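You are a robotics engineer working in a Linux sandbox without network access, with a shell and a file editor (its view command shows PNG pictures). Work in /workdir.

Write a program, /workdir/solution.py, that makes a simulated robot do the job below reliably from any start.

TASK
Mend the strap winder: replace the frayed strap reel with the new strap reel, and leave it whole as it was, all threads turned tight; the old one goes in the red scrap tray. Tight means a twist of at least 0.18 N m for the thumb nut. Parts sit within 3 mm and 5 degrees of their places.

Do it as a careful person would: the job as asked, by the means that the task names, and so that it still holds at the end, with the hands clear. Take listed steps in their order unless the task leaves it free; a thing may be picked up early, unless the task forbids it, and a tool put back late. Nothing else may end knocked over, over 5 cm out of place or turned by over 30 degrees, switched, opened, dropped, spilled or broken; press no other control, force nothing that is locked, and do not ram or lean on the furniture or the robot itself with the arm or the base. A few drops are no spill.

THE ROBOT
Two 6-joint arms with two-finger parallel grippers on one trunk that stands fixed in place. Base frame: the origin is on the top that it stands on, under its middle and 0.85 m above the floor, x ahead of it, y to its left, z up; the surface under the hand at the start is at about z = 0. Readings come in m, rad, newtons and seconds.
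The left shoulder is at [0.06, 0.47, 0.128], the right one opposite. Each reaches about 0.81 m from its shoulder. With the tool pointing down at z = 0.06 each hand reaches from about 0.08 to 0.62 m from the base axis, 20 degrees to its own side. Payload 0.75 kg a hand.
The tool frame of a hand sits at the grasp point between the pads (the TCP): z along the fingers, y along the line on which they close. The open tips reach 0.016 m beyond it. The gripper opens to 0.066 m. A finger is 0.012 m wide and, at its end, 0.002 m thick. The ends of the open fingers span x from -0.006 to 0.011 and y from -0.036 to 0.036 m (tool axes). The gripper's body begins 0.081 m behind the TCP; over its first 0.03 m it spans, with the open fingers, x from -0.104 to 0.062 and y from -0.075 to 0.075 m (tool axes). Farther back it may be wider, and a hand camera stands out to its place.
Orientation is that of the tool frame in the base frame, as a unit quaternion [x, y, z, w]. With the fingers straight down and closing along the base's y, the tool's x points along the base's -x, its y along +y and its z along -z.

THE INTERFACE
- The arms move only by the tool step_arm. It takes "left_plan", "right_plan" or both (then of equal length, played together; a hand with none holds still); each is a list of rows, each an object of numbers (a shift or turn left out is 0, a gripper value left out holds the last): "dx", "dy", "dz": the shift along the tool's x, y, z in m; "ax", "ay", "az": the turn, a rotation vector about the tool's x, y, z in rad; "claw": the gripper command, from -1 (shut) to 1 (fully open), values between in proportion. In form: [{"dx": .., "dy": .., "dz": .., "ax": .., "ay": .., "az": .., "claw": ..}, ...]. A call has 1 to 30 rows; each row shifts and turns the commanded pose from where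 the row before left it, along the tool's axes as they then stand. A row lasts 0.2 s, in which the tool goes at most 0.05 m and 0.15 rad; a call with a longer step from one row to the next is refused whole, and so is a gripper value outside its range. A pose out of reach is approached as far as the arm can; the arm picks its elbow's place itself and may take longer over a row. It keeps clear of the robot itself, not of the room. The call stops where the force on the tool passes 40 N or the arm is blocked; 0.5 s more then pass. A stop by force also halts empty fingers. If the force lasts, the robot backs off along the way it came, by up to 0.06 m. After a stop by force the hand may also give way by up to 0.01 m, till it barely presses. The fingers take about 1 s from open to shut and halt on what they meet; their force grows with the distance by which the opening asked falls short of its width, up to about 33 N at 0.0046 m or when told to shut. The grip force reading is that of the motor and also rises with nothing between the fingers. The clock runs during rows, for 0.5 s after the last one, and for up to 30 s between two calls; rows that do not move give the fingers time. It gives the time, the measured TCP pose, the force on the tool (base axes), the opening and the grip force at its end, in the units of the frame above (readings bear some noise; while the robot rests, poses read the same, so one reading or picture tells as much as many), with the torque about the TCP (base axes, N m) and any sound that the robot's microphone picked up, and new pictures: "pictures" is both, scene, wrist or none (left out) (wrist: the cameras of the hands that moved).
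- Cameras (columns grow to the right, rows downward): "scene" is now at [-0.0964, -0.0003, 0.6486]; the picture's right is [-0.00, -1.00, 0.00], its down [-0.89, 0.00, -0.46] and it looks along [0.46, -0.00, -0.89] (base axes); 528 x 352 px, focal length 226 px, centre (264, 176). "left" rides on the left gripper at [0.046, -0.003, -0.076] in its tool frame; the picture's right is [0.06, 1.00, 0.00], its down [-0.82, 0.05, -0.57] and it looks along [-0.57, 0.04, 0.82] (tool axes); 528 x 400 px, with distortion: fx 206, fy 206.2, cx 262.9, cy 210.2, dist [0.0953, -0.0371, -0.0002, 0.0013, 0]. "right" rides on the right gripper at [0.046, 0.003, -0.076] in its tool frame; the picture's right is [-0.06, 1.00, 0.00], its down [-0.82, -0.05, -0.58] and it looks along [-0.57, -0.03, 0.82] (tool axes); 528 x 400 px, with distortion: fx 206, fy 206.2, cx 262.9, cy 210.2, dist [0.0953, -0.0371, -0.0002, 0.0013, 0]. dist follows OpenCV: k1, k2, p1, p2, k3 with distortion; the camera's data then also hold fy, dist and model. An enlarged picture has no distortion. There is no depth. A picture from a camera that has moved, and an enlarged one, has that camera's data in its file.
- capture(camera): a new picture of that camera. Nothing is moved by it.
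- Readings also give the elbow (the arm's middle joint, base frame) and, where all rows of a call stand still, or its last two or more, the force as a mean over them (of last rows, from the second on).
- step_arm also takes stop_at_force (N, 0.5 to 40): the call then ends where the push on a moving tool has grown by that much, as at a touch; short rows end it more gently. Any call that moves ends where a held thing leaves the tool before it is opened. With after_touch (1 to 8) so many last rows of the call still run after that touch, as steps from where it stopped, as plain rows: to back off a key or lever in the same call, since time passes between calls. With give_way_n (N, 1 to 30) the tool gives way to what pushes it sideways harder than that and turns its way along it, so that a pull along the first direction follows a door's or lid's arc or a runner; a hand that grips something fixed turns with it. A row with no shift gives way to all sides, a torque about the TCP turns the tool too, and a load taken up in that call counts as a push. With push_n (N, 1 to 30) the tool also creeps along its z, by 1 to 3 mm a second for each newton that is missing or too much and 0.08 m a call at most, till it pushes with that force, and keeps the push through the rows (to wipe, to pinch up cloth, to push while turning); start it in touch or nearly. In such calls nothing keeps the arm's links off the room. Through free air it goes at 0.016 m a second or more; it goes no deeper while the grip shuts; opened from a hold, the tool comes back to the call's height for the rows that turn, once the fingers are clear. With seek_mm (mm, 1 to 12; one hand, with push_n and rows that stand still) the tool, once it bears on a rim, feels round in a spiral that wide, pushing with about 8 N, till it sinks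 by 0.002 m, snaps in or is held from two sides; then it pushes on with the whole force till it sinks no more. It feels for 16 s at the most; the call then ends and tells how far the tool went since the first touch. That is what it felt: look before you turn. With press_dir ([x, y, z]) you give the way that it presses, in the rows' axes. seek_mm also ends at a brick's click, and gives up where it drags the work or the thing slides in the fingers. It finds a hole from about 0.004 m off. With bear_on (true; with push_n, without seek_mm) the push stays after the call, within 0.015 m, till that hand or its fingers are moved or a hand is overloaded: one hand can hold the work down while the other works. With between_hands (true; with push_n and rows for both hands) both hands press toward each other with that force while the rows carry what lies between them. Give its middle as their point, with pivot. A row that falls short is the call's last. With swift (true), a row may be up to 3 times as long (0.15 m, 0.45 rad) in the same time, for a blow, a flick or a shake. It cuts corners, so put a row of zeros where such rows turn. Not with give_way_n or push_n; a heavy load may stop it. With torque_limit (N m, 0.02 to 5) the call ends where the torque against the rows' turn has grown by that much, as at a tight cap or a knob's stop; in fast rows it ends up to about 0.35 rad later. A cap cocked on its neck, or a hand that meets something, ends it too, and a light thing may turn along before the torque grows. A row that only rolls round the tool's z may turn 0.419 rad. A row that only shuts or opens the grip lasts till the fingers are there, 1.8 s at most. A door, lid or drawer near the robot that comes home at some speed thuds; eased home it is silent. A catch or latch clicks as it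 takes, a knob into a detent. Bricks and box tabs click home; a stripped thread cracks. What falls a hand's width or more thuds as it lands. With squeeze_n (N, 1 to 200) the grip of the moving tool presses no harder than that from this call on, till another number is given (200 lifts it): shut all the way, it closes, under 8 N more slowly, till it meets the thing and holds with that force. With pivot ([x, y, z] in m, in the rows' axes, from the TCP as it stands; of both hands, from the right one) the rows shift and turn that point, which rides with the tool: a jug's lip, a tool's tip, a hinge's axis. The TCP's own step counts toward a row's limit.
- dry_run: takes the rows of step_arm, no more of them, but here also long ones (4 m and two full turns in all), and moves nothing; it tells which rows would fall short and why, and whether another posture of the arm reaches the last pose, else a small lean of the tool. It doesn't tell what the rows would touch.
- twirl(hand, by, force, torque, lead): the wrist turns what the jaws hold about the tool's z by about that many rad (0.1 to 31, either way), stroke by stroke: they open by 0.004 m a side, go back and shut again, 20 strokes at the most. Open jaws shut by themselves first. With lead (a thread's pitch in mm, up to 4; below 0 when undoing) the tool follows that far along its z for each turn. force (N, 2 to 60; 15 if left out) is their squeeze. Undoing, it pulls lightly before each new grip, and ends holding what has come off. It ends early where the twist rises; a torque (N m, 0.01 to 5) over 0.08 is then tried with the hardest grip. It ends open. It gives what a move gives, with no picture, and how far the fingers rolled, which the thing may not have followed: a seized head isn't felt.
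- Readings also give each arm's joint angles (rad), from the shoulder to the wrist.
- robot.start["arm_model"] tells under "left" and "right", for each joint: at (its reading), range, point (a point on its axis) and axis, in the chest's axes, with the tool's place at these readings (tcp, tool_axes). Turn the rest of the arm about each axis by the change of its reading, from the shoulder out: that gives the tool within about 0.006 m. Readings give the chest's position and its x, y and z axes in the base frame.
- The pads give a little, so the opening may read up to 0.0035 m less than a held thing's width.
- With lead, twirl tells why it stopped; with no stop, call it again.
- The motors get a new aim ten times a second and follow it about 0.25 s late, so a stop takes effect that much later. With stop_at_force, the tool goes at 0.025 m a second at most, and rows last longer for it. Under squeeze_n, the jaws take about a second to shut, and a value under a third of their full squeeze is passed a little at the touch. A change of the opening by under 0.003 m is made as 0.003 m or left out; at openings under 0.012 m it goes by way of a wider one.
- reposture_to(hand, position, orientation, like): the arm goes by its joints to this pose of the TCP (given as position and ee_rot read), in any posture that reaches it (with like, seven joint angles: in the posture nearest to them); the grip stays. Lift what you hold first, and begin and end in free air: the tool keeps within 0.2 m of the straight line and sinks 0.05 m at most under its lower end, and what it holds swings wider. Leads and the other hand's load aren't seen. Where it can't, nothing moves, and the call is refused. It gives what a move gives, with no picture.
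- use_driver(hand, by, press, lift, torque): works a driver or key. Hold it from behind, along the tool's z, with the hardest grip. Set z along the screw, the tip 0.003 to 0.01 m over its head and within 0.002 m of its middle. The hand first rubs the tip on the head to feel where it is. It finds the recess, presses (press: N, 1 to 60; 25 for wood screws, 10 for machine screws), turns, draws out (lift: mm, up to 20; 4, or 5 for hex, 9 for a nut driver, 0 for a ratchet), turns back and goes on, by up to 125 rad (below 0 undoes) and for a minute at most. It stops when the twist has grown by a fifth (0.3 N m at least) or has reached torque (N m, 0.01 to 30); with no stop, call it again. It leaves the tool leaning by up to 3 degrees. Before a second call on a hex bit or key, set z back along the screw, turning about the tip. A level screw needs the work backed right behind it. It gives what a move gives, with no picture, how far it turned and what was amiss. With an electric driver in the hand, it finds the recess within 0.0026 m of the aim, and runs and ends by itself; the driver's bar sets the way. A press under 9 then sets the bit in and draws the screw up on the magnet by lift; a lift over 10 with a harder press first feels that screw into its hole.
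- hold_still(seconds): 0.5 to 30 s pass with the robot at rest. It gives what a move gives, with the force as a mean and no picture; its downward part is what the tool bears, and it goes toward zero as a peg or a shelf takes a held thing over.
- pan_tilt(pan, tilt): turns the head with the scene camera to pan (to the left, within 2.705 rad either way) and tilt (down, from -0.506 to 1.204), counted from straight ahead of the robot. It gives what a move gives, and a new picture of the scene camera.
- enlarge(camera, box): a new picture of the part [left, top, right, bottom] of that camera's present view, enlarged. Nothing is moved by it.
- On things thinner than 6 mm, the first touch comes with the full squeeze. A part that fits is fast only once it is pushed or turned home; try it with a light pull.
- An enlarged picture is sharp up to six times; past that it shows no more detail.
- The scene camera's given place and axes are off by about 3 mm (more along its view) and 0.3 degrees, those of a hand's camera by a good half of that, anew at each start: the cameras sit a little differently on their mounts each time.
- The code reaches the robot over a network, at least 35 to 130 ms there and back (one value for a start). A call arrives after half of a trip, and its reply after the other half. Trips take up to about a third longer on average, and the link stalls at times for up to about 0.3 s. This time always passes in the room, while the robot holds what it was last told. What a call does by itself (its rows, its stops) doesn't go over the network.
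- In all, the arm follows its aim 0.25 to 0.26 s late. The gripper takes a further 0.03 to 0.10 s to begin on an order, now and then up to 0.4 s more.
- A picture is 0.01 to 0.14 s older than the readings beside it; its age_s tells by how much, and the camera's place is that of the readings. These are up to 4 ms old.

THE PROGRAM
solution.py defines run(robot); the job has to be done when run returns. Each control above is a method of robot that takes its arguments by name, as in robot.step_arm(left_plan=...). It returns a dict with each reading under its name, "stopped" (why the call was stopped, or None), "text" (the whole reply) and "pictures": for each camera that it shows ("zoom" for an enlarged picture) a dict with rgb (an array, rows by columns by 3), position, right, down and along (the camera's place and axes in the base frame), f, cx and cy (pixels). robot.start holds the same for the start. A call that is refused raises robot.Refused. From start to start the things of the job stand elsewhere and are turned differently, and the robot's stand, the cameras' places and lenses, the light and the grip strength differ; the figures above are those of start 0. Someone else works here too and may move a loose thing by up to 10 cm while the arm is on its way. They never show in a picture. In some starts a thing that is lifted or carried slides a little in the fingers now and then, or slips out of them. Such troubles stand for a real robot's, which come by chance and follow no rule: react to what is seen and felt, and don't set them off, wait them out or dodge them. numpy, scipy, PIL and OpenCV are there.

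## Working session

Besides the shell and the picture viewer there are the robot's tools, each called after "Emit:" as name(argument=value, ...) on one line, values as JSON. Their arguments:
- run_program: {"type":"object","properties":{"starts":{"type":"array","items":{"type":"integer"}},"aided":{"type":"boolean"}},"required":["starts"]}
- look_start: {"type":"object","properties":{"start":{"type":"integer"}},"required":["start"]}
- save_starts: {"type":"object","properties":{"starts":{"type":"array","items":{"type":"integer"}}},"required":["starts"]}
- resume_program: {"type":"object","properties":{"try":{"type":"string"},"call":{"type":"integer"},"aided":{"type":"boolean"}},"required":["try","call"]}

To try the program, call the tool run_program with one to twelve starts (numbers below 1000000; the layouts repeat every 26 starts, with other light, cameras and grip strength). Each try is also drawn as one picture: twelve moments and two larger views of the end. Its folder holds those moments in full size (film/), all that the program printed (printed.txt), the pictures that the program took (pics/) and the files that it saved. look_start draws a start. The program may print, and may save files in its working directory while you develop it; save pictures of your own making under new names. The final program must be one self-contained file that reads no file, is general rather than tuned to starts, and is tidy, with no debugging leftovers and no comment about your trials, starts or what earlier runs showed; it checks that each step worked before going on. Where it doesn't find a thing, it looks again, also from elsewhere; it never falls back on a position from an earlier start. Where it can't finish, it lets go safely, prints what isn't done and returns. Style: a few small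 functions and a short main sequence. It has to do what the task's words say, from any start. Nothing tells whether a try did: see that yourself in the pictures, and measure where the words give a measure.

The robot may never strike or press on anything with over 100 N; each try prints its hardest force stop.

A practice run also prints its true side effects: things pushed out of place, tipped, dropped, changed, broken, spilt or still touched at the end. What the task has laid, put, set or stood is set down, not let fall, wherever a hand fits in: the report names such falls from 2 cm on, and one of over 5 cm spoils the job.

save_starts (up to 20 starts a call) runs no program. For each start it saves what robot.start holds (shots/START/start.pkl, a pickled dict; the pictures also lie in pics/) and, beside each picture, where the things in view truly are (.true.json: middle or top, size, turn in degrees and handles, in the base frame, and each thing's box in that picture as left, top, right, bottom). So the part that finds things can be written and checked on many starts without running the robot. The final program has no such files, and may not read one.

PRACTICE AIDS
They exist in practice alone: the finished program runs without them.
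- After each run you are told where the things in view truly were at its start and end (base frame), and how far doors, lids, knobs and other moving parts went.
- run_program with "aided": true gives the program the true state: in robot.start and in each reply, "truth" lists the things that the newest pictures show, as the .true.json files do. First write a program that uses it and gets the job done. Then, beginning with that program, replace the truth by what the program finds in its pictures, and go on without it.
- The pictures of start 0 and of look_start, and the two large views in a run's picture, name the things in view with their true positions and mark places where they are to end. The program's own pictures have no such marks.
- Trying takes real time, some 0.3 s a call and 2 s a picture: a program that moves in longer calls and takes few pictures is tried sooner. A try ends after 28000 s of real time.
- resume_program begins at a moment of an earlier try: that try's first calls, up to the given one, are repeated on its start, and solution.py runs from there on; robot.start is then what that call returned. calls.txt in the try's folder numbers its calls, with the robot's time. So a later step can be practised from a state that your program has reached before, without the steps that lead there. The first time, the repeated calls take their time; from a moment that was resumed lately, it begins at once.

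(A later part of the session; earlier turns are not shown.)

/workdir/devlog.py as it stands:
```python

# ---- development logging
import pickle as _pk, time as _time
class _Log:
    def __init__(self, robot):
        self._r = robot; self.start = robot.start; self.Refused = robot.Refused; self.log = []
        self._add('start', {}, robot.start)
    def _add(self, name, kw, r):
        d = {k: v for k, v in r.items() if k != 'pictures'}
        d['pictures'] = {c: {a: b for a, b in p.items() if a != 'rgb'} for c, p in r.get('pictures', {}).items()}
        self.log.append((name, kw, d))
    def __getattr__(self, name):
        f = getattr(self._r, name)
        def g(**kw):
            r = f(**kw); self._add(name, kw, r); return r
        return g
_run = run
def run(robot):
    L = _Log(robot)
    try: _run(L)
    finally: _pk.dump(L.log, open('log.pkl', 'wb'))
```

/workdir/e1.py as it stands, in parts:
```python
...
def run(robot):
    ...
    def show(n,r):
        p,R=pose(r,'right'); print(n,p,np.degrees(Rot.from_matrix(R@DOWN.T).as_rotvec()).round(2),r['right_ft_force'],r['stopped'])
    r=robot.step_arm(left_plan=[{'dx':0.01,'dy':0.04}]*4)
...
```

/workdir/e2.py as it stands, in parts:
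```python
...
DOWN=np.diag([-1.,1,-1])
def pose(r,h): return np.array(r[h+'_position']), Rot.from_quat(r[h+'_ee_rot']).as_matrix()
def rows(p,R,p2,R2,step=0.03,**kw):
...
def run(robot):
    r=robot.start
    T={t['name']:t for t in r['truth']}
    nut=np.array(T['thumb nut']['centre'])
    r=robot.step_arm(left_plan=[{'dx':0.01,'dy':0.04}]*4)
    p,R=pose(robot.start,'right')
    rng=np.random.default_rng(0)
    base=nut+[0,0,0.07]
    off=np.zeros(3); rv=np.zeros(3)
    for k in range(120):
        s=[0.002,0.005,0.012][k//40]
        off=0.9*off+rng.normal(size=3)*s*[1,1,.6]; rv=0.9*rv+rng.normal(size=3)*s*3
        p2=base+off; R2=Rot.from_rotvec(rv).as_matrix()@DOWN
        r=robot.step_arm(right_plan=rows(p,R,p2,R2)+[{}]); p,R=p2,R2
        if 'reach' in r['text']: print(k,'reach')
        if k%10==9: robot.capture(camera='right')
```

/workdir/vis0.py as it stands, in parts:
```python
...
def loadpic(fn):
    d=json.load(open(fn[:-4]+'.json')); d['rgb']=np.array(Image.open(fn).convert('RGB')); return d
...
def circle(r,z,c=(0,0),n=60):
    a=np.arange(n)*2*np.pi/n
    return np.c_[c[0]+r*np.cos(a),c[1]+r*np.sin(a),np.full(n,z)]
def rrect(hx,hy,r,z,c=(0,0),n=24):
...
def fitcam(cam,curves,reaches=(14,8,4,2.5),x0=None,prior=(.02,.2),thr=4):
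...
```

Emit:
run_program(starts=[3], aided=true)

```text
start 3: the program ran to its end; ended at 119 s after 133 calls; force stops 0; side effects: none; picture: runs/005_start3/film.png
truly, at the start (base frame, m): new strap reel middle [0.333, -0.198, 0.027], turned -43.0 degrees; winder cover middle [0.363, -0.03, 0.056], turned -90.0 degrees; thumb nut middle [0.363, -0.011, 0.076], turned -90.0 degrees; red scrap tray top [0.395, 0.17, 0.013], turned -90.0 degrees; stain spray trigger middle [0.503, 0.153, 0.183], turned to -0.0 degrees (shut 0.0, open 18.0); winder case middle [0.363, -0.03, 0.045], turned -90.0 degrees; winder board middle [0.333, -0.03, 0.012], turned -90.0 degrees; scrap tray middle [0.395, 0.17, 0.02], turned -90.0 degrees; stain spray middle [0.535, 0.158, 0.118], turned -170.0 degrees; rechargeable battery middle [0.498, -0.16, 0.025], turned -90.0 degrees; rechargeable battery middle [0.51, -0.13, 0.025], turned -90.0 degrees; rechargeable battery middle [0.498, -0.22, 0.025], turned -90.0 degrees; rechargeable battery middle [0.51, -0.19, 0.025], turned -90.0 degrees; sprayer pump handle middle [0.63, 0.02, 0.241], slid to 0.0 (shut 0.0, open 0.09); soap flaker crank middle [0.293, -0.43, 0.098], turned to 0.0 degrees (shut 0.0, open 360.0); sprayer trigger button middle [0.63, -0.038, 0.21], slid to -0.0 (shut 0.0, open 0.004)
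truly, at the end (base frame, m): new strap reel middle [0.333, -0.198, 0.027], turned -43.0 degrees; winder cover middle [0.363, -0.03, 0.056], turned -90.0 degrees; thumb nut middle [0.363, -0.011, 0.076], turned -90.0 degrees; red scrap tray top [0.395, 0.17, 0.013], turned -90.0 degrees; winder case middle [0.363, -0.03, 0.045], turned -90.0 degrees; winder board middle [0.333, -0.03, 0.012], turned -90.0 degrees; rechargeable battery middle [0.498, -0.16, 0.025], turned -90.0 degrees; rechargeable battery middle [0.51, -0.13, 0.025], turned -90.0 degrees; stain spray trigger middle [0.503, 0.153, 0.183], turned to -0.0 degrees (shut 0.0, open 18.0); rechargeable battery middle [0.51, -0.19, 0.025], turned -90.0 degrees; rechargeable battery middle [0.498, -0.22, 0.025], turned -90.0 degrees; scrap tray middle [0.395, 0.17, 0.02], turned -90.0 degrees; strap winder leaflet middle [0.474, 0.478, 0.133], turned -90.0 degrees; stain spray middle [0.535, 0.158, 0.118], turned -170.0 degrees; sprayer trigger button middle [0.63, -0.038, 0.21], slid to -0.0 (shut 0.0, open 0.004); pressure sprayer middle [0.63, 0.013, 0.105], turned 90.0 degrees
truly, parts that move: stain spray trigger turns from 0 (shut) to 18 (open) degrees: -0 at the start, -0 to -0 on the way, -0 at the end; sprayer pump handle slides from 0 (shut) to 90 (open) mm: 0 at the start, 0 to 0 on the way, 0 at the end; soap flaker crank turns from 0 (shut) to 360 (open) degrees: 0 at the start, 0 to 0 on the way, 0 at the end; sprayer trigger button slides from 0 (shut) to 4 (open) mm: -0 at the start, -0 to -0 on the way, -0 at the end
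45 reach
86 reach
88 reach
```

View /workdir/v/a.png

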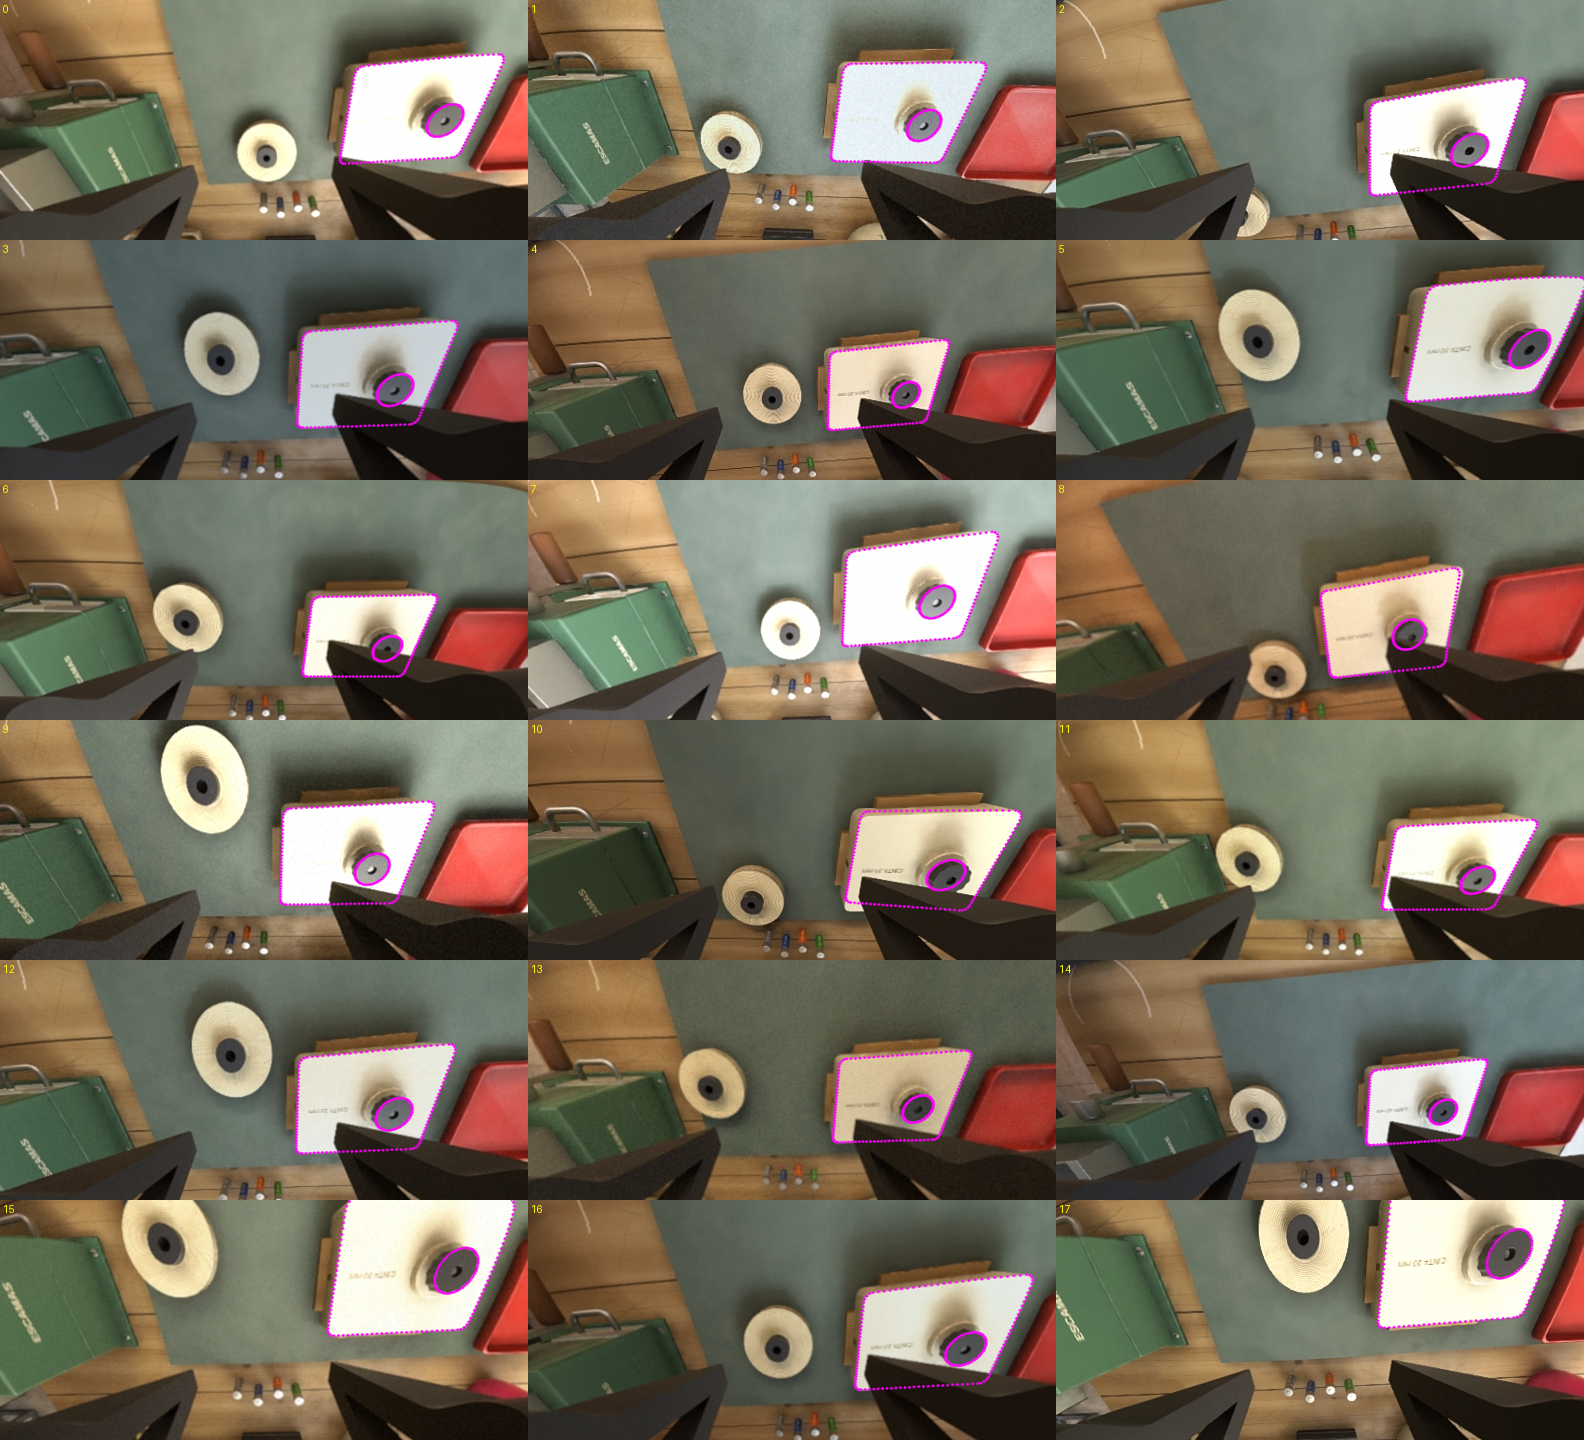

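```bash
cd /workdir; cat > kin0.py <<'E'
from vis0 import *
def pose(r,h): return np.array(r[h+'_position']), Rot.from_quat(r[h+'_ee_rot']).as_matrix()
J=[0,1,3,4,5,6]
class Kin:
    def __init__(s,start,h):
        m=start['arm_model'][h]; c=np.array(start['chest position'])
        s.at=np.array(m['at'])[J]; s.pt=np.array(m['point'])[J]+c; s.ax=np.array(m['axis'])[J]; s.ax/=np.linalg.norm(s.ax,axis=1)[:,None]
        s.tcp=np.array(m['tcp'])+c; s.R=Rot.from_matrix(np.array(m['tool_axes']).T).as_matrix(); s.range=np.array(m['range'])[J]
    def fk(s,q,jac=False):
        R=np.eye(3); t=np.zeros(3); A=[];P=[]
        for a,p,d in zip(s.ax,s.pt,q-s.at):
            A.append(R@a);P.append(R@p+t)
            Ri=Rot.from_rotvec(a*d).as_matrix(); t=t+R@(p-Ri@p); R=R@Ri
        p=R@s.tcp+t
        if jac: return p,R@s.R,np.vstack([np.cross(A,p-np.array(P)).T,np.array(A).T])
        return p,R@s.R
    def ik(s,p,R,q):
        q=q.copy()
        for i in range(20):
            p0,R0,Jm=s.fk(q,True); e=np.r_[p-p0,Rot.from_matrix(R@R0.T).as_rotvec()]
            if abs(e).max()<1e-6: break
            q+=np.clip(np.linalg.solve(Jm.T@Jm+1e-8*np.eye(6),Jm.T@e),-.3,.3)
        return q
def plot(series,out,W=1500,H=150):
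    im=np.full((H*len(series),W,3),255,np.uint8)
    cols=[(255,0,0),(0,0,255),(0,160,0),(0,0,0)]
    for k,(name,ys) in enumerate(series):
        lo=min(np.min(y) for y in ys); hi=max(np.max(y) for y in ys)+1e-9
        for y,c in zip(ys,cols):
            pts=np.c_[np.linspace(10,W-10,len(y)),H*k+H-8-(np.array(y)-lo)/(hi-lo)*(H-16)].astype(np.int32)
            cv2.polylines(im,[pts],False,c,1,cv2.LINE_AA)
        cv2.putText(im,f'{name} [{lo:.4f},{hi:.4f}]',(5,H*k+14),0,.45,(0,0,0)); im[H*k]=128
    Image.fromarray(im).save(out)
E
cat > t4.py <<'E'
from kin0 import *
L=pickle.load(open('runs/005_start3/log.pkl','rb'))
st=L[0][2]; K=Kin(st,'right'); p,R=pose(st,'right')
QC=[];QM=[];E=[];F=[]
for n,kw,r in L[1:]:
    if n!='step_arm' or 'right_plan' not in kw: continue
    for row in kw['right_plan']:
        p=p+R@np.array([row.get(k,0) for k in('dx','dy','dz')]); R=R@Rot.from_rotvec([row.get(k,0) for k in('ax','ay','az')]).as_matrix()
    qm=np.array(r['right_joint angles'])[J]; pm,Rm=pose(r,'right')
    pf,Rf=K.fk(qm); E.append(np.r_[pf-pm,Rot.from_matrix(Rf@Rm.T).as_rotvec()])
    QM.append(qm); QC.append(K.ik(p,R,qm)); F.append(r['right_ft_force'])
    if 'reach' in r['text']: print([l for l in r['text'].split('\n') if 'reach' in l])
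QC=np.array(QC);QM=np.array(QM);E=np.array(E)
print('fk err',E.mean(0),E.std(0))
im=np.full((800,1500,3),255,np.uint8)
for j in range(6):
    d=np.diff(QM[:,j]); e=(QC-QM)[1:,j]
    o=np.array([250+500*(j%3),200+400*(j//3)])
    cv2.line(im,tuple(o-[240,0]),tuple(o+[240,0]),(180,)*3);cv2.line(im,tuple(o-[0,190]),tuple(o+[0,190]),(180,)*3)
    for k,(a,b) in enumerate(zip(d,e)):
        cv2.circle(im,(int(o[0]+np.clip(a*4000,-240,240)),int(o[1]-np.clip(b*6000,-190,190))),3,[(255,0,0),(0,160,0),(0,0,255)][k//40],-1)
    cv2.putText(im,f'J{j} x:dq +-0.06, y: cmd-meas +-0.032',tuple(o-[240,180]),0,.5,(0,0,0))
Image.fromarray(im).save('v/a.png')
E
python3 t4.py
```

```text
['right hand out of reach, approached as far as the arm can: row 1 (row 1: the arm is stretched; short by 0.013 m and 0.017 rad)']
['right hand out of reach, approached as far as the arm can: row 1 (row 1: the arm is stretched; short by 0.011 m and 0.0 rad)']
['right hand out of reach, approached as far as the arm can: row 1 (row 1: the arm is stretched; short by 0.011 m and 0.052 rad)']
fk err [-0.      0.0001  0.0001  0.      0.0002  0.    ] [0.0003 0.0002 0.0004 0.001  0.0011 0.0012]
```

View /workdir/v/a.png

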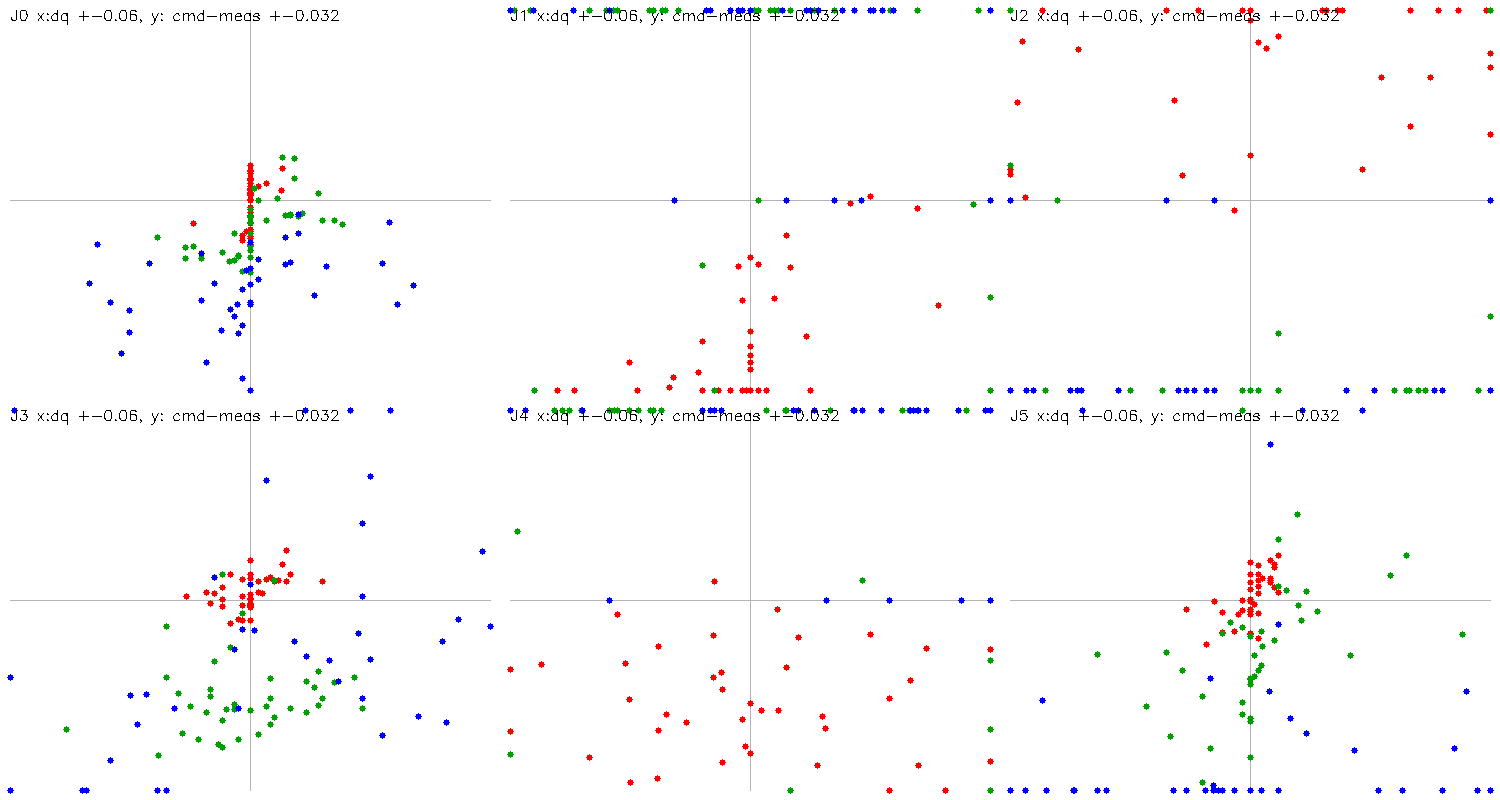

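```bash
cd /workdir; cat > t4.py <<'E'
from kin0 import *
import sys
L=pickle.load(open(sys.argv[1]+'/log.pkl','rb'))
st=L[0][2]; K=Kin(st,'right'); p,R=pose(st,'right')
PC=[];PM=[];QM=[]
D=np.diag([-1.,1,-1])
for n,kw,r in L[1:]:
    if n!='step_arm' or 'right_plan' not in kw: continue
    for row in kw['right_plan']:
        p=p+R@np.array([row.get(k,0) for k in('dx','dy','dz')]); R=R@Rot.from_rotvec([row.get(k,0) for k in('ax','ay','az')]).as_matrix()
    pm,Rm=pose(r,'right')
    PC.append(np.r_[p,Rot.from_matrix(R@D).as_rotvec()]);PM.append(np.r_[pm,Rot.from_matrix(Rm@D).as_rotvec()]);QM.append(np.array(r['right_joint angles'])[J])
PC=np.array(PC);PM=np.array(PM);QM=np.array(QM)
plot([(n,[PC[:80,i],PM[:80,i]]) for i,n in enumerate('x y z rx ry rz'.split())],'v/a.png')
print(QM[:12]); print((PM-PC)[:12])
E
python3 t4.py runs/005_start3
```

```text
[[ 0.983  0.778  0.639  0.     1.728  0.979]
 [ 0.983  0.808  0.583 -0.005  1.758  0.979]
 [ 0.991  0.808  0.623 -0.012  1.735  0.986]
 [ 0.991  0.808  0.623 -0.014  1.726  0.988]
 [ 0.991  0.808  0.606 -0.014  1.738  0.988]
 [ 0.993  0.808  0.613 -0.014  1.731  0.99 ]
 [ 0.993  0.789  0.658 -0.012  1.7    0.983]
 [ 0.993  0.798  0.6   -0.007  1.74   0.967]
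 [ 0.993  0.84   0.522 -0.007  1.784  0.967]
 [ 0.993  0.84   0.541 -0.009  1.768  0.967]
 [ 0.993  0.827  0.574 -0.009  1.759  0.972]
 [ 0.993  0.874  0.443 -0.012  1.838  0.972]]
[[ 0.0009 -0.002  -0.0013 -0.0046  0.0052  0.0018]
 [ 0.0009 -0.002   0.0004 -0.003   0.0046  0.0018]
 [ 0.0026 -0.001  -0.0102 -0.0173  0.0132  0.0039]
 [ 0.0028 -0.0015 -0.0101 -0.0206  0.0083 -0.0002]
 [ 0.0005 -0.0009 -0.0042 -0.0092  0.0078 -0.0033]
 [ 0.0028 -0.0001 -0.0065 -0.0131  0.0051 -0.0051]
 [ 0.0031 -0.0003 -0.0107 -0.0183  0.0096 -0.0037]
 [-0.0002 -0.0001  0.0013 -0.0038 -0.0009 -0.0021]
 [-0.0021  0.0004  0.0013 -0.0022  0.0004 -0.0036]
 [ 0.0017  0.0003 -0.0056 -0.0108  0.0089  0.0029]
 [ 0.0008  0.0003 -0.0098 -0.0177  0.0116  0.0024]
 [-0.0002  0.0003  0.002  -0.0007  0.0043 -0.0001]]
```

View /workdir/v/a.png

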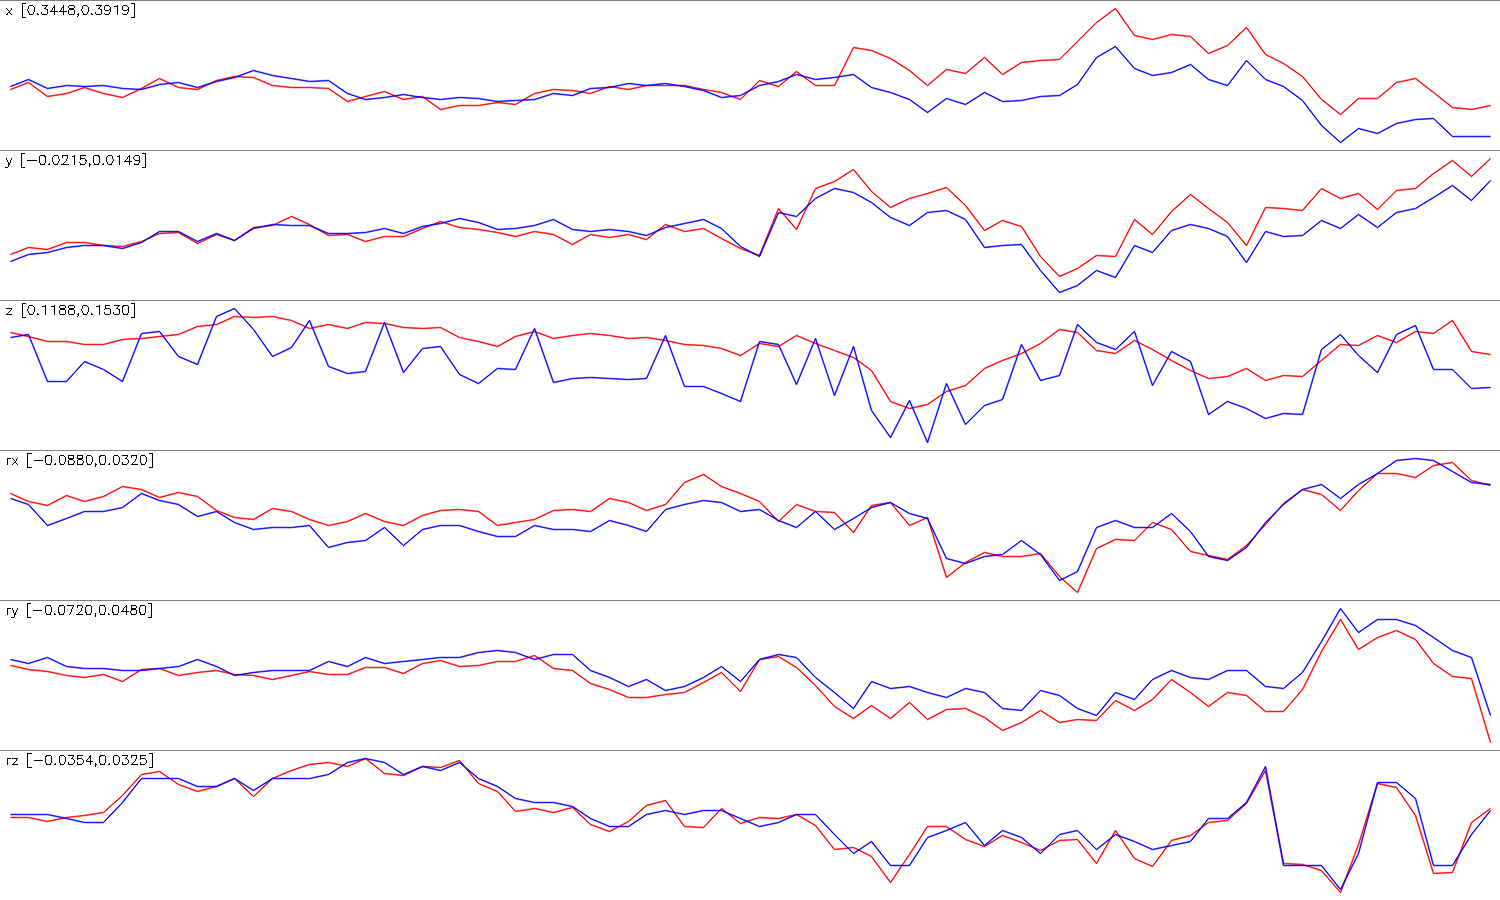

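```bash
cd /workdir; cat > t5.py <<'E'
from kin0 import *
x=None
for f in sorted(glob.glob('runs/005_start3/pics/*right.png')):
    c=Cam(loadpic(f))
    cur=[(rrect(.056,.075,.008,.055,(.363,-.03)),-1),(circle(.0165,.085,(.363,-.011)),1)]
    x,(p,R),obs,res=fitcam(c,cur,reaches=np.array((12,8,4,2.5,2.5)),thr=8,x0=x)
    tcp=c.p+c.R@np.array([0,-.012,.088])
    print(f[-13:],tcp,'rot',np.degrees(x[3:]).round(2),'tcp err',1000*(p+R@np.array([0,-.012,.088])-tcp).round(4),np.median(abs(res)).round(2))
L=pickle.load(open('runs/005_start3/log.pkl','rb'))
st=L[0][2]; K=Kin(st,'right'); p,R=pose(st,'right')
Es=[];Q=[];Js=[];W=[]
for n,kw,r in L[1:]:
    if n!='step_arm' or 'right_plan' not in kw: continue
    if 'reach' in r['text']: break
    for row in kw['right_plan']:
        p=p+R@np.array([row.get(k,0) for k in('dx','dy','dz')]); R=R@Rot.from_rotvec([row.get(k,0) for k in('ax','ay','az')]).as_matrix()
    pm,Rm=pose(r,'right'); q=np.array(r['right_joint angles'])[J]
    Es.append((p,R,pm,Rm)); Q.append(q); W.append(K.fk(q,True)[2].T@np.r_[r.get('right_mean force',r['right_ft_force']),r['right_moment']])
Q=np.array(Q);W=np.array(W)
def model(x,ret=False):
    b=x[6:12]; sag=x[12:18]; q=None; out=[];QC=[]
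    for (p,R,pm,Rm),qm in zip(Es,Q):
        qc=K.ik(p+x[:3],Rot.from_rotvec(x[3:6]).as_matrix()@R,qm); QC.append(qc)
        q=qm.copy() if q is None else np.clip(q,qc+sag-b,qc+sag+b)
        pf,Rf=K.fk(q); out.append(np.r_[(pf-pm)*1000,Rot.from_matrix(Rf@Rm.T).as_rotvec()*200])
    if ret: return np.array(out),np.array(QC)
    return np.r_[np.ravel(out),x[:6]*300,sag*30]
x=least_squares(model,np.r_[np.zeros(6),np.full(6,.005),np.zeros(6)],x_scale=.001,diff_step=None,max_nfev=15).x
print(x[:6],'\nb',x[6:12],'\nsag',x[12:]); o,QC=model(x,True); print(o.std(0))
plot([(f'J{j} qc-qm, dq',[(QC-Q)[1:,j],np.clip(np.diff(Q[:,j]),-.02,.02),-W[1:,j]*[.003,.003,.005,.02,.02,.1][j]]) for j in range(6)],'v/a.png')
E
python3 t5.py
```

```text
000_right.png [ 0.3169 -0.1412  0.2255] rot [-1.22  0.19  0.32] tcp err [5.5 0.3 3. ] 0.12
014_right.png [ 0.3601 -0.0051  0.1373] rot [-0.56 -0.22  0.17] tcp err [ 3.1 -0.6  1.6] 0.16
027_right.png [ 0.3542 -0.0053  0.1337] rot [-0.53 -0.22  0.14] tcp err [ 3.  -0.7  1.5] 0.15
039_right.png [ 0.3562 -0.0017  0.131 ] rot [-0.56 -0.17  0.14] tcp err [ 3.1 -0.6  1.5] 0.13
052_right.png [ 0.3558 -0.0086  0.1257] rot [-0.54 -0.23  0.22] tcp err [ 3.1 -0.8  1.5] 0.15
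065_right.png [0.3496 0.0001 0.1156] rot [-0.42 -0.24  0.3 ] tcp err [ 2.9 -0.6  1.7] 0.14
077_right.png [ 0.3728 -0.0176  0.139 ] rot [-0.61 -0.26  0.18] tcp err [ 3.1 -0.5  1.4] 0.15
090_right.png [ 0.3534 -0.0061  0.1226] rot [-0.55 -0.28  0.3 ] tcp err [ 3.2 -0.5  1.6] 0.14
103_right.png [0.3412 0.0091 0.1293] rot [-0.39 -0.35  0.24] tcp err [ 3.1 -0.8  2. ] 0.11
115_right.png [0.34   0.0032 0.1353] rot [-0.37 -0.25  0.21] tcp err [ 2.9 -1.3  1.8] 0.11
128_right.png [ 0.3385 -0.0168  0.1428] rot [-0.4  -0.26  0.19] tcp err [ 2.9 -1.2  2.1] 0.13
141_right.png [ 0.3283 -0.035   0.1607] rot [-0.63 -0.32  0.16] tcp err [ 3.1 -0.3  2.3] 0.12
153_right.png [ 0.2911 -0.0671  0.1472] rot [-0.8  -0.36  0.39] tcp err [ 3.2 -0.2  1.2] 0.09
[ 0.0007  0.0013 -0.0016 -0.0018  0.      0.0001] 
b [0.0048 0.0135 0.0082 0.0023 0.002  0.0047] 
sag [ 0.0002  0.0082 -0.0021 -0.0007  0.0053 -0.0005]
[0.5435 0.7303 2.159  0.6402 0.4517 0.4617]
```

View /workdir/v/a.png

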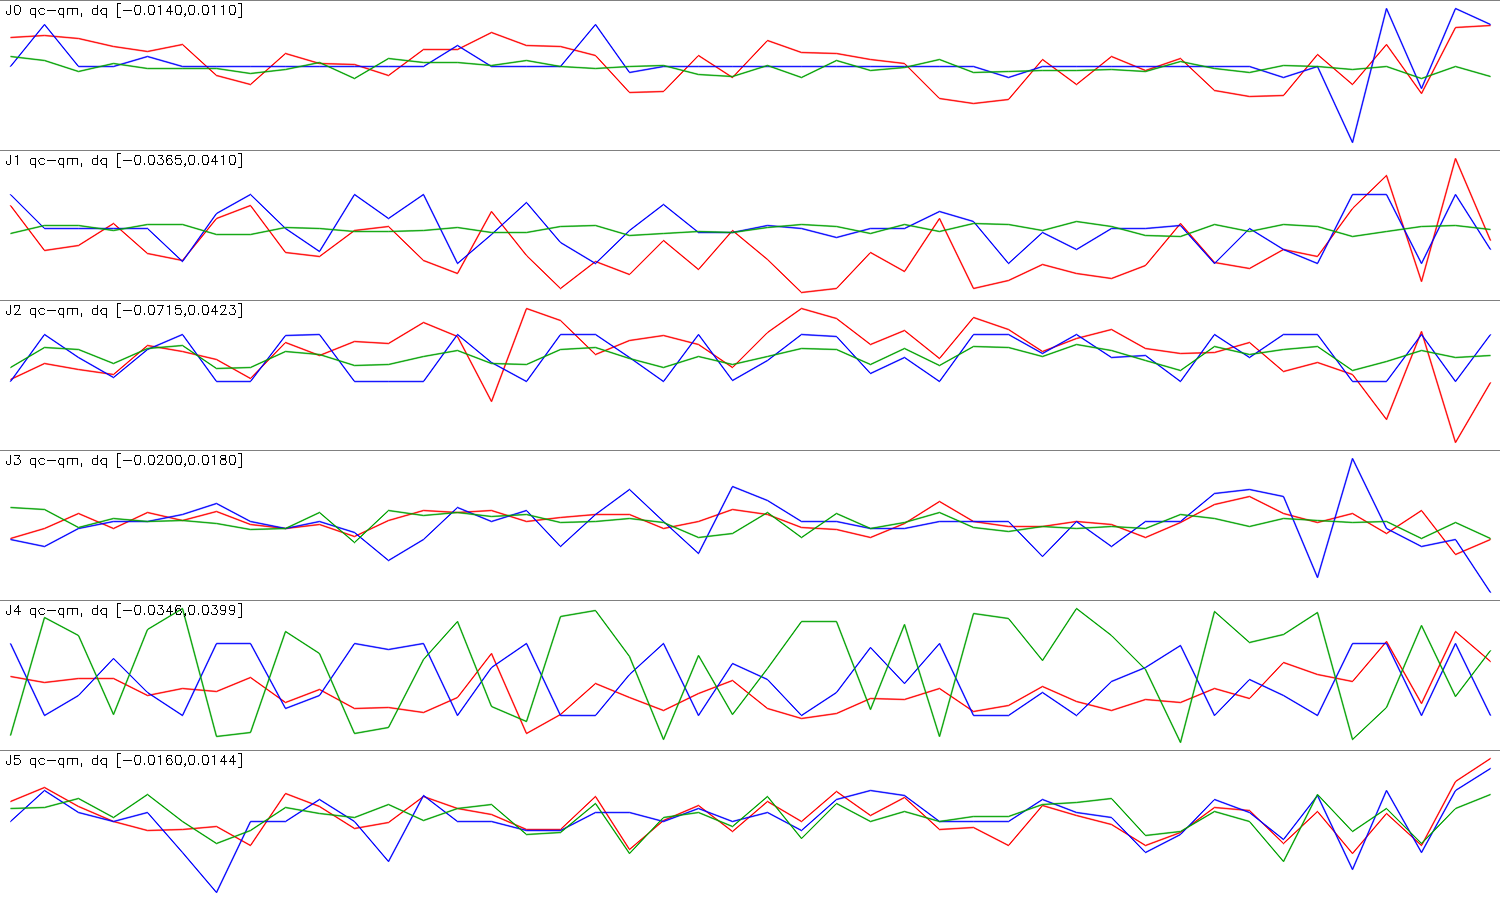

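```bash
cd /workdir; cat > e3.py <<'E'
import numpy as np, pickle
from scipy.spatial.transform import Rotation as Rot
DOWN=np.diag([-1.,1,-1])
E
sed -n '/^def pose/,/^def plot/p' kin0.py | head -n -1 >> e3.py; sed -n '/^def rows/,/^def run/p' e2.py | head -n -1 >> e3.py; cat >> e3.py <<'E'
def run(robot):
    r=robot.start; K=Kin(r,'right')
    T={t['name']:t for t in r['truth']}
    nut=np.array(T['thumb nut']['centre'])
    r=robot.step_arm(left_plan=[{'dx':0.01,'dy':0.04}]*4)
    p,R=pose(robot.start,'right')
    p2=nut+[-0.02,-0.02,0.06]
    r=robot.step_arm(right_plan=rows(p,R,p2,DOWN)); p,R=p2,DOWN
    q=K.ik(p,R,np.array(r['right_joint angles'])[J])
    out=[]
    for j in range(6):
        st=[.003,.003,.005,.003,.003,.003][j]
        for d in [1]*8+[-1]*16+[1]*12:
            q[j]+=d*st; p2,R2=K.fk(q)
            r=robot.step_arm(right_plan=rows(p,R,p2,R2)); p,R=p2,R2
            qm=np.array(r['right_joint angles'])[J]
            out.append((j,q.copy(),qm,K.ik(*pose(r,'right'),qm),K.fk(qm,True)[2].T@np.r_[r['right_ft_force'],r['right_moment']],pose(r,'right')[0]))
    pickle.dump(out,open('sweep.pkl','wb'))
E
cat e3.py devlog.py > solution.py
```

```text
(no output)
```

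Emit:
run_program(starts=[3,16], aided=true)

```text
start 3: the program ran to its end; ended at 169 s after 218 calls; force stops 0; side effects: none; picture: runs/006_start3/film.png
truly, at the start (base frame, m): new strap reel middle [0.333, -0.198, 0.027], turned -43.0 degrees; winder cover middle [0.363, -0.03, 0.056], turned -90.0 degrees; thumb nut middle [0.363, -0.011, 0.076], turned -90.0 degrees; red scrap tray top [0.395, 0.17, 0.013], turned -90.0 degrees; stain spray trigger middle [0.503, 0.153, 0.183], turned to -0.0 degrees (shut 0.0, open 18.0); winder case middle [0.363, -0.03, 0.045], turned -90.0 degrees; winder board middle [0.333, -0.03, 0.012], turned -90.0 degrees; scrap tray middle [0.395, 0.17, 0.02], turned -90.0 degrees; stain spray middle [0.535, 0.158, 0.118], turned -170.0 degrees; rechargeable battery middle [0.498, -0.16, 0.025], turned -90.0 degrees; rechargeable battery middle [0.51, -0.13, 0.025], turned -90.0 degrees; rechargeable battery middle [0.498, -0.22, 0.025], turned -90.0 degrees; rechargeable battery middle [0.51, -0.19, 0.025], turned -90.0 degrees; sprayer pump handle middle [0.63, 0.02, 0.241], slid to 0.0 (shut 0.0, open 0.09); soap flaker crank middle [0.293, -0.43, 0.098], turned to 0.0 degrees (shut 0.0, open 360.0); sprayer trigger button middle [0.63, -0.038, 0.21], slid to -0.0 (shut 0.0, open 0.004)
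truly, at the end (base frame, m): new strap reel middle [0.333, -0.198, 0.027], turned -43.0 degrees; winder cover middle [0.363, -0.03, 0.056], turned -90.0 degrees; thumb nut middle [0.363, -0.011, 0.076], turned -90.0 degrees; red scrap tray top [0.395, 0.17, 0.013], turned -90.0 degrees; winder case middle [0.363, -0.03, 0.045], turned -90.0 degrees; winder board middle [0.333, -0.03, 0.012], turned -90.0 degrees; rechargeable battery middle [0.51, -0.13, 0.025], turned -90.0 degrees; rechargeable battery middle [0.498, -0.16, 0.025], turned -90.0 degrees; scrap tray middle [0.395, 0.17, 0.02], turned -90.0 degrees; stain spray trigger middle [0.503, 0.153, 0.183], turned to -0.0 degrees (shut 0.0, open 18.0); rechargeable battery middle [0.51, -0.19, 0.025], turned -90.0 degrees; stain spray middle [0.535, 0.158, 0.118], turned -170.0 degrees; pressure sprayer middle [0.63, 0.013, 0.105], turned 90.0 degrees; sprayer trigger button middle [0.63, -0.038, 0.21], slid to -0.0 (shut 0.0, open 0.004); strap winder leaflet middle [0.474, 0.478, 0.133], turned -90.0 degrees; sprayer pump handle middle [0.63, 0.02, 0.241], slid to 0.0 (shut 0.0, open 0.09)
truly, parts that move: stain spray trigger turns from 0 (shut) to 18 (open) degrees: -0 at the start, -0 to -0 on the way, -0 at the end; sprayer pump handle slides from 0 (shut) to 90 (open) mm: 0 at the start, 0 to 0 on the way, 0 at the end; soap flaker crank turns from 0 (shut) to 360 (open) degrees: 0 at the start, 0 to 0 on the way, 0 at the end; sprayer trigger button slides from 0 (shut) to 4 (open) mm: -0 at the start, -0 to -0 on the way, -0 at the end

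start 16: the program ran to its end; ended at 167 s after 218 calls; force stops 0; side effects: none; picture: runs/006_start16/film.png
truly, at the start (base frame, m): new strap reel middle [0.36, -0.204, 0.027], turned -36.0 degrees; winder cover middle [0.363, -0.03, 0.056], turned -90.0 degrees; thumb nut middle [0.363, -0.011, 0.076], turned -90.0 degrees; red scrap tray top [0.395, 0.17, 0.013], turned -90.0 degrees; stain spray trigger middle [0.503, 0.153, 0.183], turned to -0.0 degrees (shut 0.0, open 18.0); scrap tray middle [0.395, 0.17, 0.02], turned -90.0 degrees; winder case middle [0.363, -0.03, 0.045], turned -90.0 degrees; stain spray middle [0.535, 0.158, 0.118], turned -170.0 degrees; winder board middle [0.333, -0.03, 0.012], turned -90.0 degrees; rechargeable battery middle [0.498, -0.16, 0.025], turned -90.0 degrees; rechargeable battery middle [0.498, -0.22, 0.025], turned -90.0 degrees; rechargeable battery middle [0.51, -0.19, 0.025], turned -90.0 degrees; rechargeable battery middle [0.51, -0.13, 0.025], turned -90.0 degrees; grater drum middle [0.38, -0.43, 0.135], turned to 0.0 degrees (shut 0.0, open 360.0); soap flaker crank middle [0.293, -0.43, 0.098], turned to 0.0 degrees (shut 0.0, open 360.0); sprayer pump handle middle [0.63, 0.02, 0.241], slid to 0.0 (shut 0.0, open 0.09)
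truly, at the end (base frame, m): new strap reel middle [0.36, -0.204, 0.027], turned -36.0 degrees; winder cover middle [0.363, -0.03, 0.056], turned -90.0 degrees; thumb nut middle [0.363, -0.011, 0.076], turned -90.0 degrees; red scrap tray top [0.395, 0.17, 0.013], turned -90.0 degrees; winder case middle [0.363, -0.03, 0.045], turned -90.0 degrees; winder board middle [0.333, -0.03, 0.012], turned -90.0 degrees; rechargeable battery middle [0.51, -0.13, 0.025], turned -90.0 degrees; rechargeable battery middle [0.498, -0.16, 0.025], turned -90.0 degrees; stain spray trigger middle [0.503, 0.153, 0.183], turned to -0.0 degrees (shut 0.0, open 18.0); scrap tray middle [0.395, 0.17, 0.02], turned -90.0 degrees; rechargeable battery middle [0.51, -0.19, 0.025], turned -90.0 degrees; rechargeable battery middle [0.498, -0.22, 0.025], turned -90.0 degrees; stain spray middle [0.535, 0.158, 0.118], turned -170.0 degrees; pressure sprayer middle [0.63, 0.013, 0.105], turned 90.0 degrees; sprayer trigger button middle [0.63, -0.038, 0.21], slid to -0.0 (shut 0.0, open 0.004); strap winder leaflet middle [0.474, 0.478, 0.133], turned -90.0 degrees
truly, parts that move: stain spray trigger turns from 0 (shut) to 18 (open) degrees: -0 at the start, -0 to -0 on the way, -0 at the end; grater drum turns from 0 (shut) to 360 (open) degrees: 0 at the start, 0 to 0 on the way, 0 at the end; soap flaker crank turns from 0 (shut) to 360 (open) degrees: 0 at the start, 0 to 0 on the way, 0 at the end; sprayer pump handle slides from 0 (shut) to 90 (open) mm: 0 at the start, 0 to 0 on the way, 0 at the end; sprayer trigger button slides from 0 (shut) to 4 (open) mm: -0 at the start, -0 to -0 on the way, -0 at the end
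```

```bash
cd /workdir; cat > t6.py <<'E'
from kin0 import *
im=np.full((800,1500,3),255,np.uint8)
for f,col in zip(sorted(glob.glob('runs/*/sweep.pkl'))[-2:],[(255,0,0),(0,0,255)]):
    out=pickle.load(open(f,'rb'))
    for j in range(6):
        o=np.array([250+500*(j%3),200+400*(j//3)])
        D=[d for d in out if d[0]==j]
        qc=np.array([d[1][j] for d in D]); qm=np.array([d[2][j] for d in D]); m=qc.mean()
        tau=np.array([d[4][j] for d in D])
        print(j,'gain',np.polyfit(qc-qm,tau,1).round(2),'e range',(qc-qm).min().round(4),(qc-qm).max().round(4),'others moved',np.ptp([d[2] for d in D],axis=0))
        cv2.line(im,tuple(o-[190,-190]),tuple(o+[190,-190]),(180,)*3)
        pts=np.c_[o[0]+(qc-m)*4000,o[1]-(qm-m)*4000].astype(np.int32)
        cv2.polylines(im,[pts],False,col,1,cv2.LINE_AA)
        for p in pts: cv2.circle(im,tuple(int(v) for v in p),2,col,-1)
Image.fromarray(im).save('v/a.png')
E
python3 t6.py
```

```text
0 gain [-5.51  0.05] e range -0.007 0.009 others moved [0.037 0.007 0.014 0.005 0.019 0.005]
1 gain [-12.72   0.11] e range -0.0275 0.0105 others moved [0.002 0.017 0.012 0.003 0.021 0.002]
2 gain [-0.63  0.02] e range -0.0183 0.0047 others moved [0.    0.005 0.065 0.005 0.021 0.   ]
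3 gain [-8.68  0.03] e range -0.0044 0.0096 others moved [0.    0.002 0.005 0.045 0.014 0.002]
4 gain [-115.13    0.42] e range -0.0042 0.0118 others moved [0.002 0.002 0.007 0.007 0.045 0.   ]
5 gain [-4.77  0.02] e range -0.0107 0.0163 others moved [0.    0.001 0.002 0.007 0.012 0.033]
0 gain [-8.46  0.01] e range -0.007 0.008 others moved [0.037 0.013 0.02  0.005 0.012 0.004]
1 gain [-20.66  -0.02] e range -0.0234 0.0146 others moved [0.003 0.022 0.012 0.003 0.022 0.   ]
2 gain [-52.12  -0.59] e range -0.0225 0.0025 others moved [0.002 0.004 0.068 0.003 0.017 0.   ]
3 gain [-2.05 -0.01] e range -0.0064 0.0116 others moved [0.    0.002 0.007 0.04  0.009 0.   ]
4 gain [-121.46    1.05] e range 0.0029 0.0159 others moved [0.002 0.    0.007 0.002 0.046 0.   ]
5 gain [-4.46  0.01] e range -0.0088 0.0132 others moved [0.002 0.    0.005 0.003 0.014 0.039]
```

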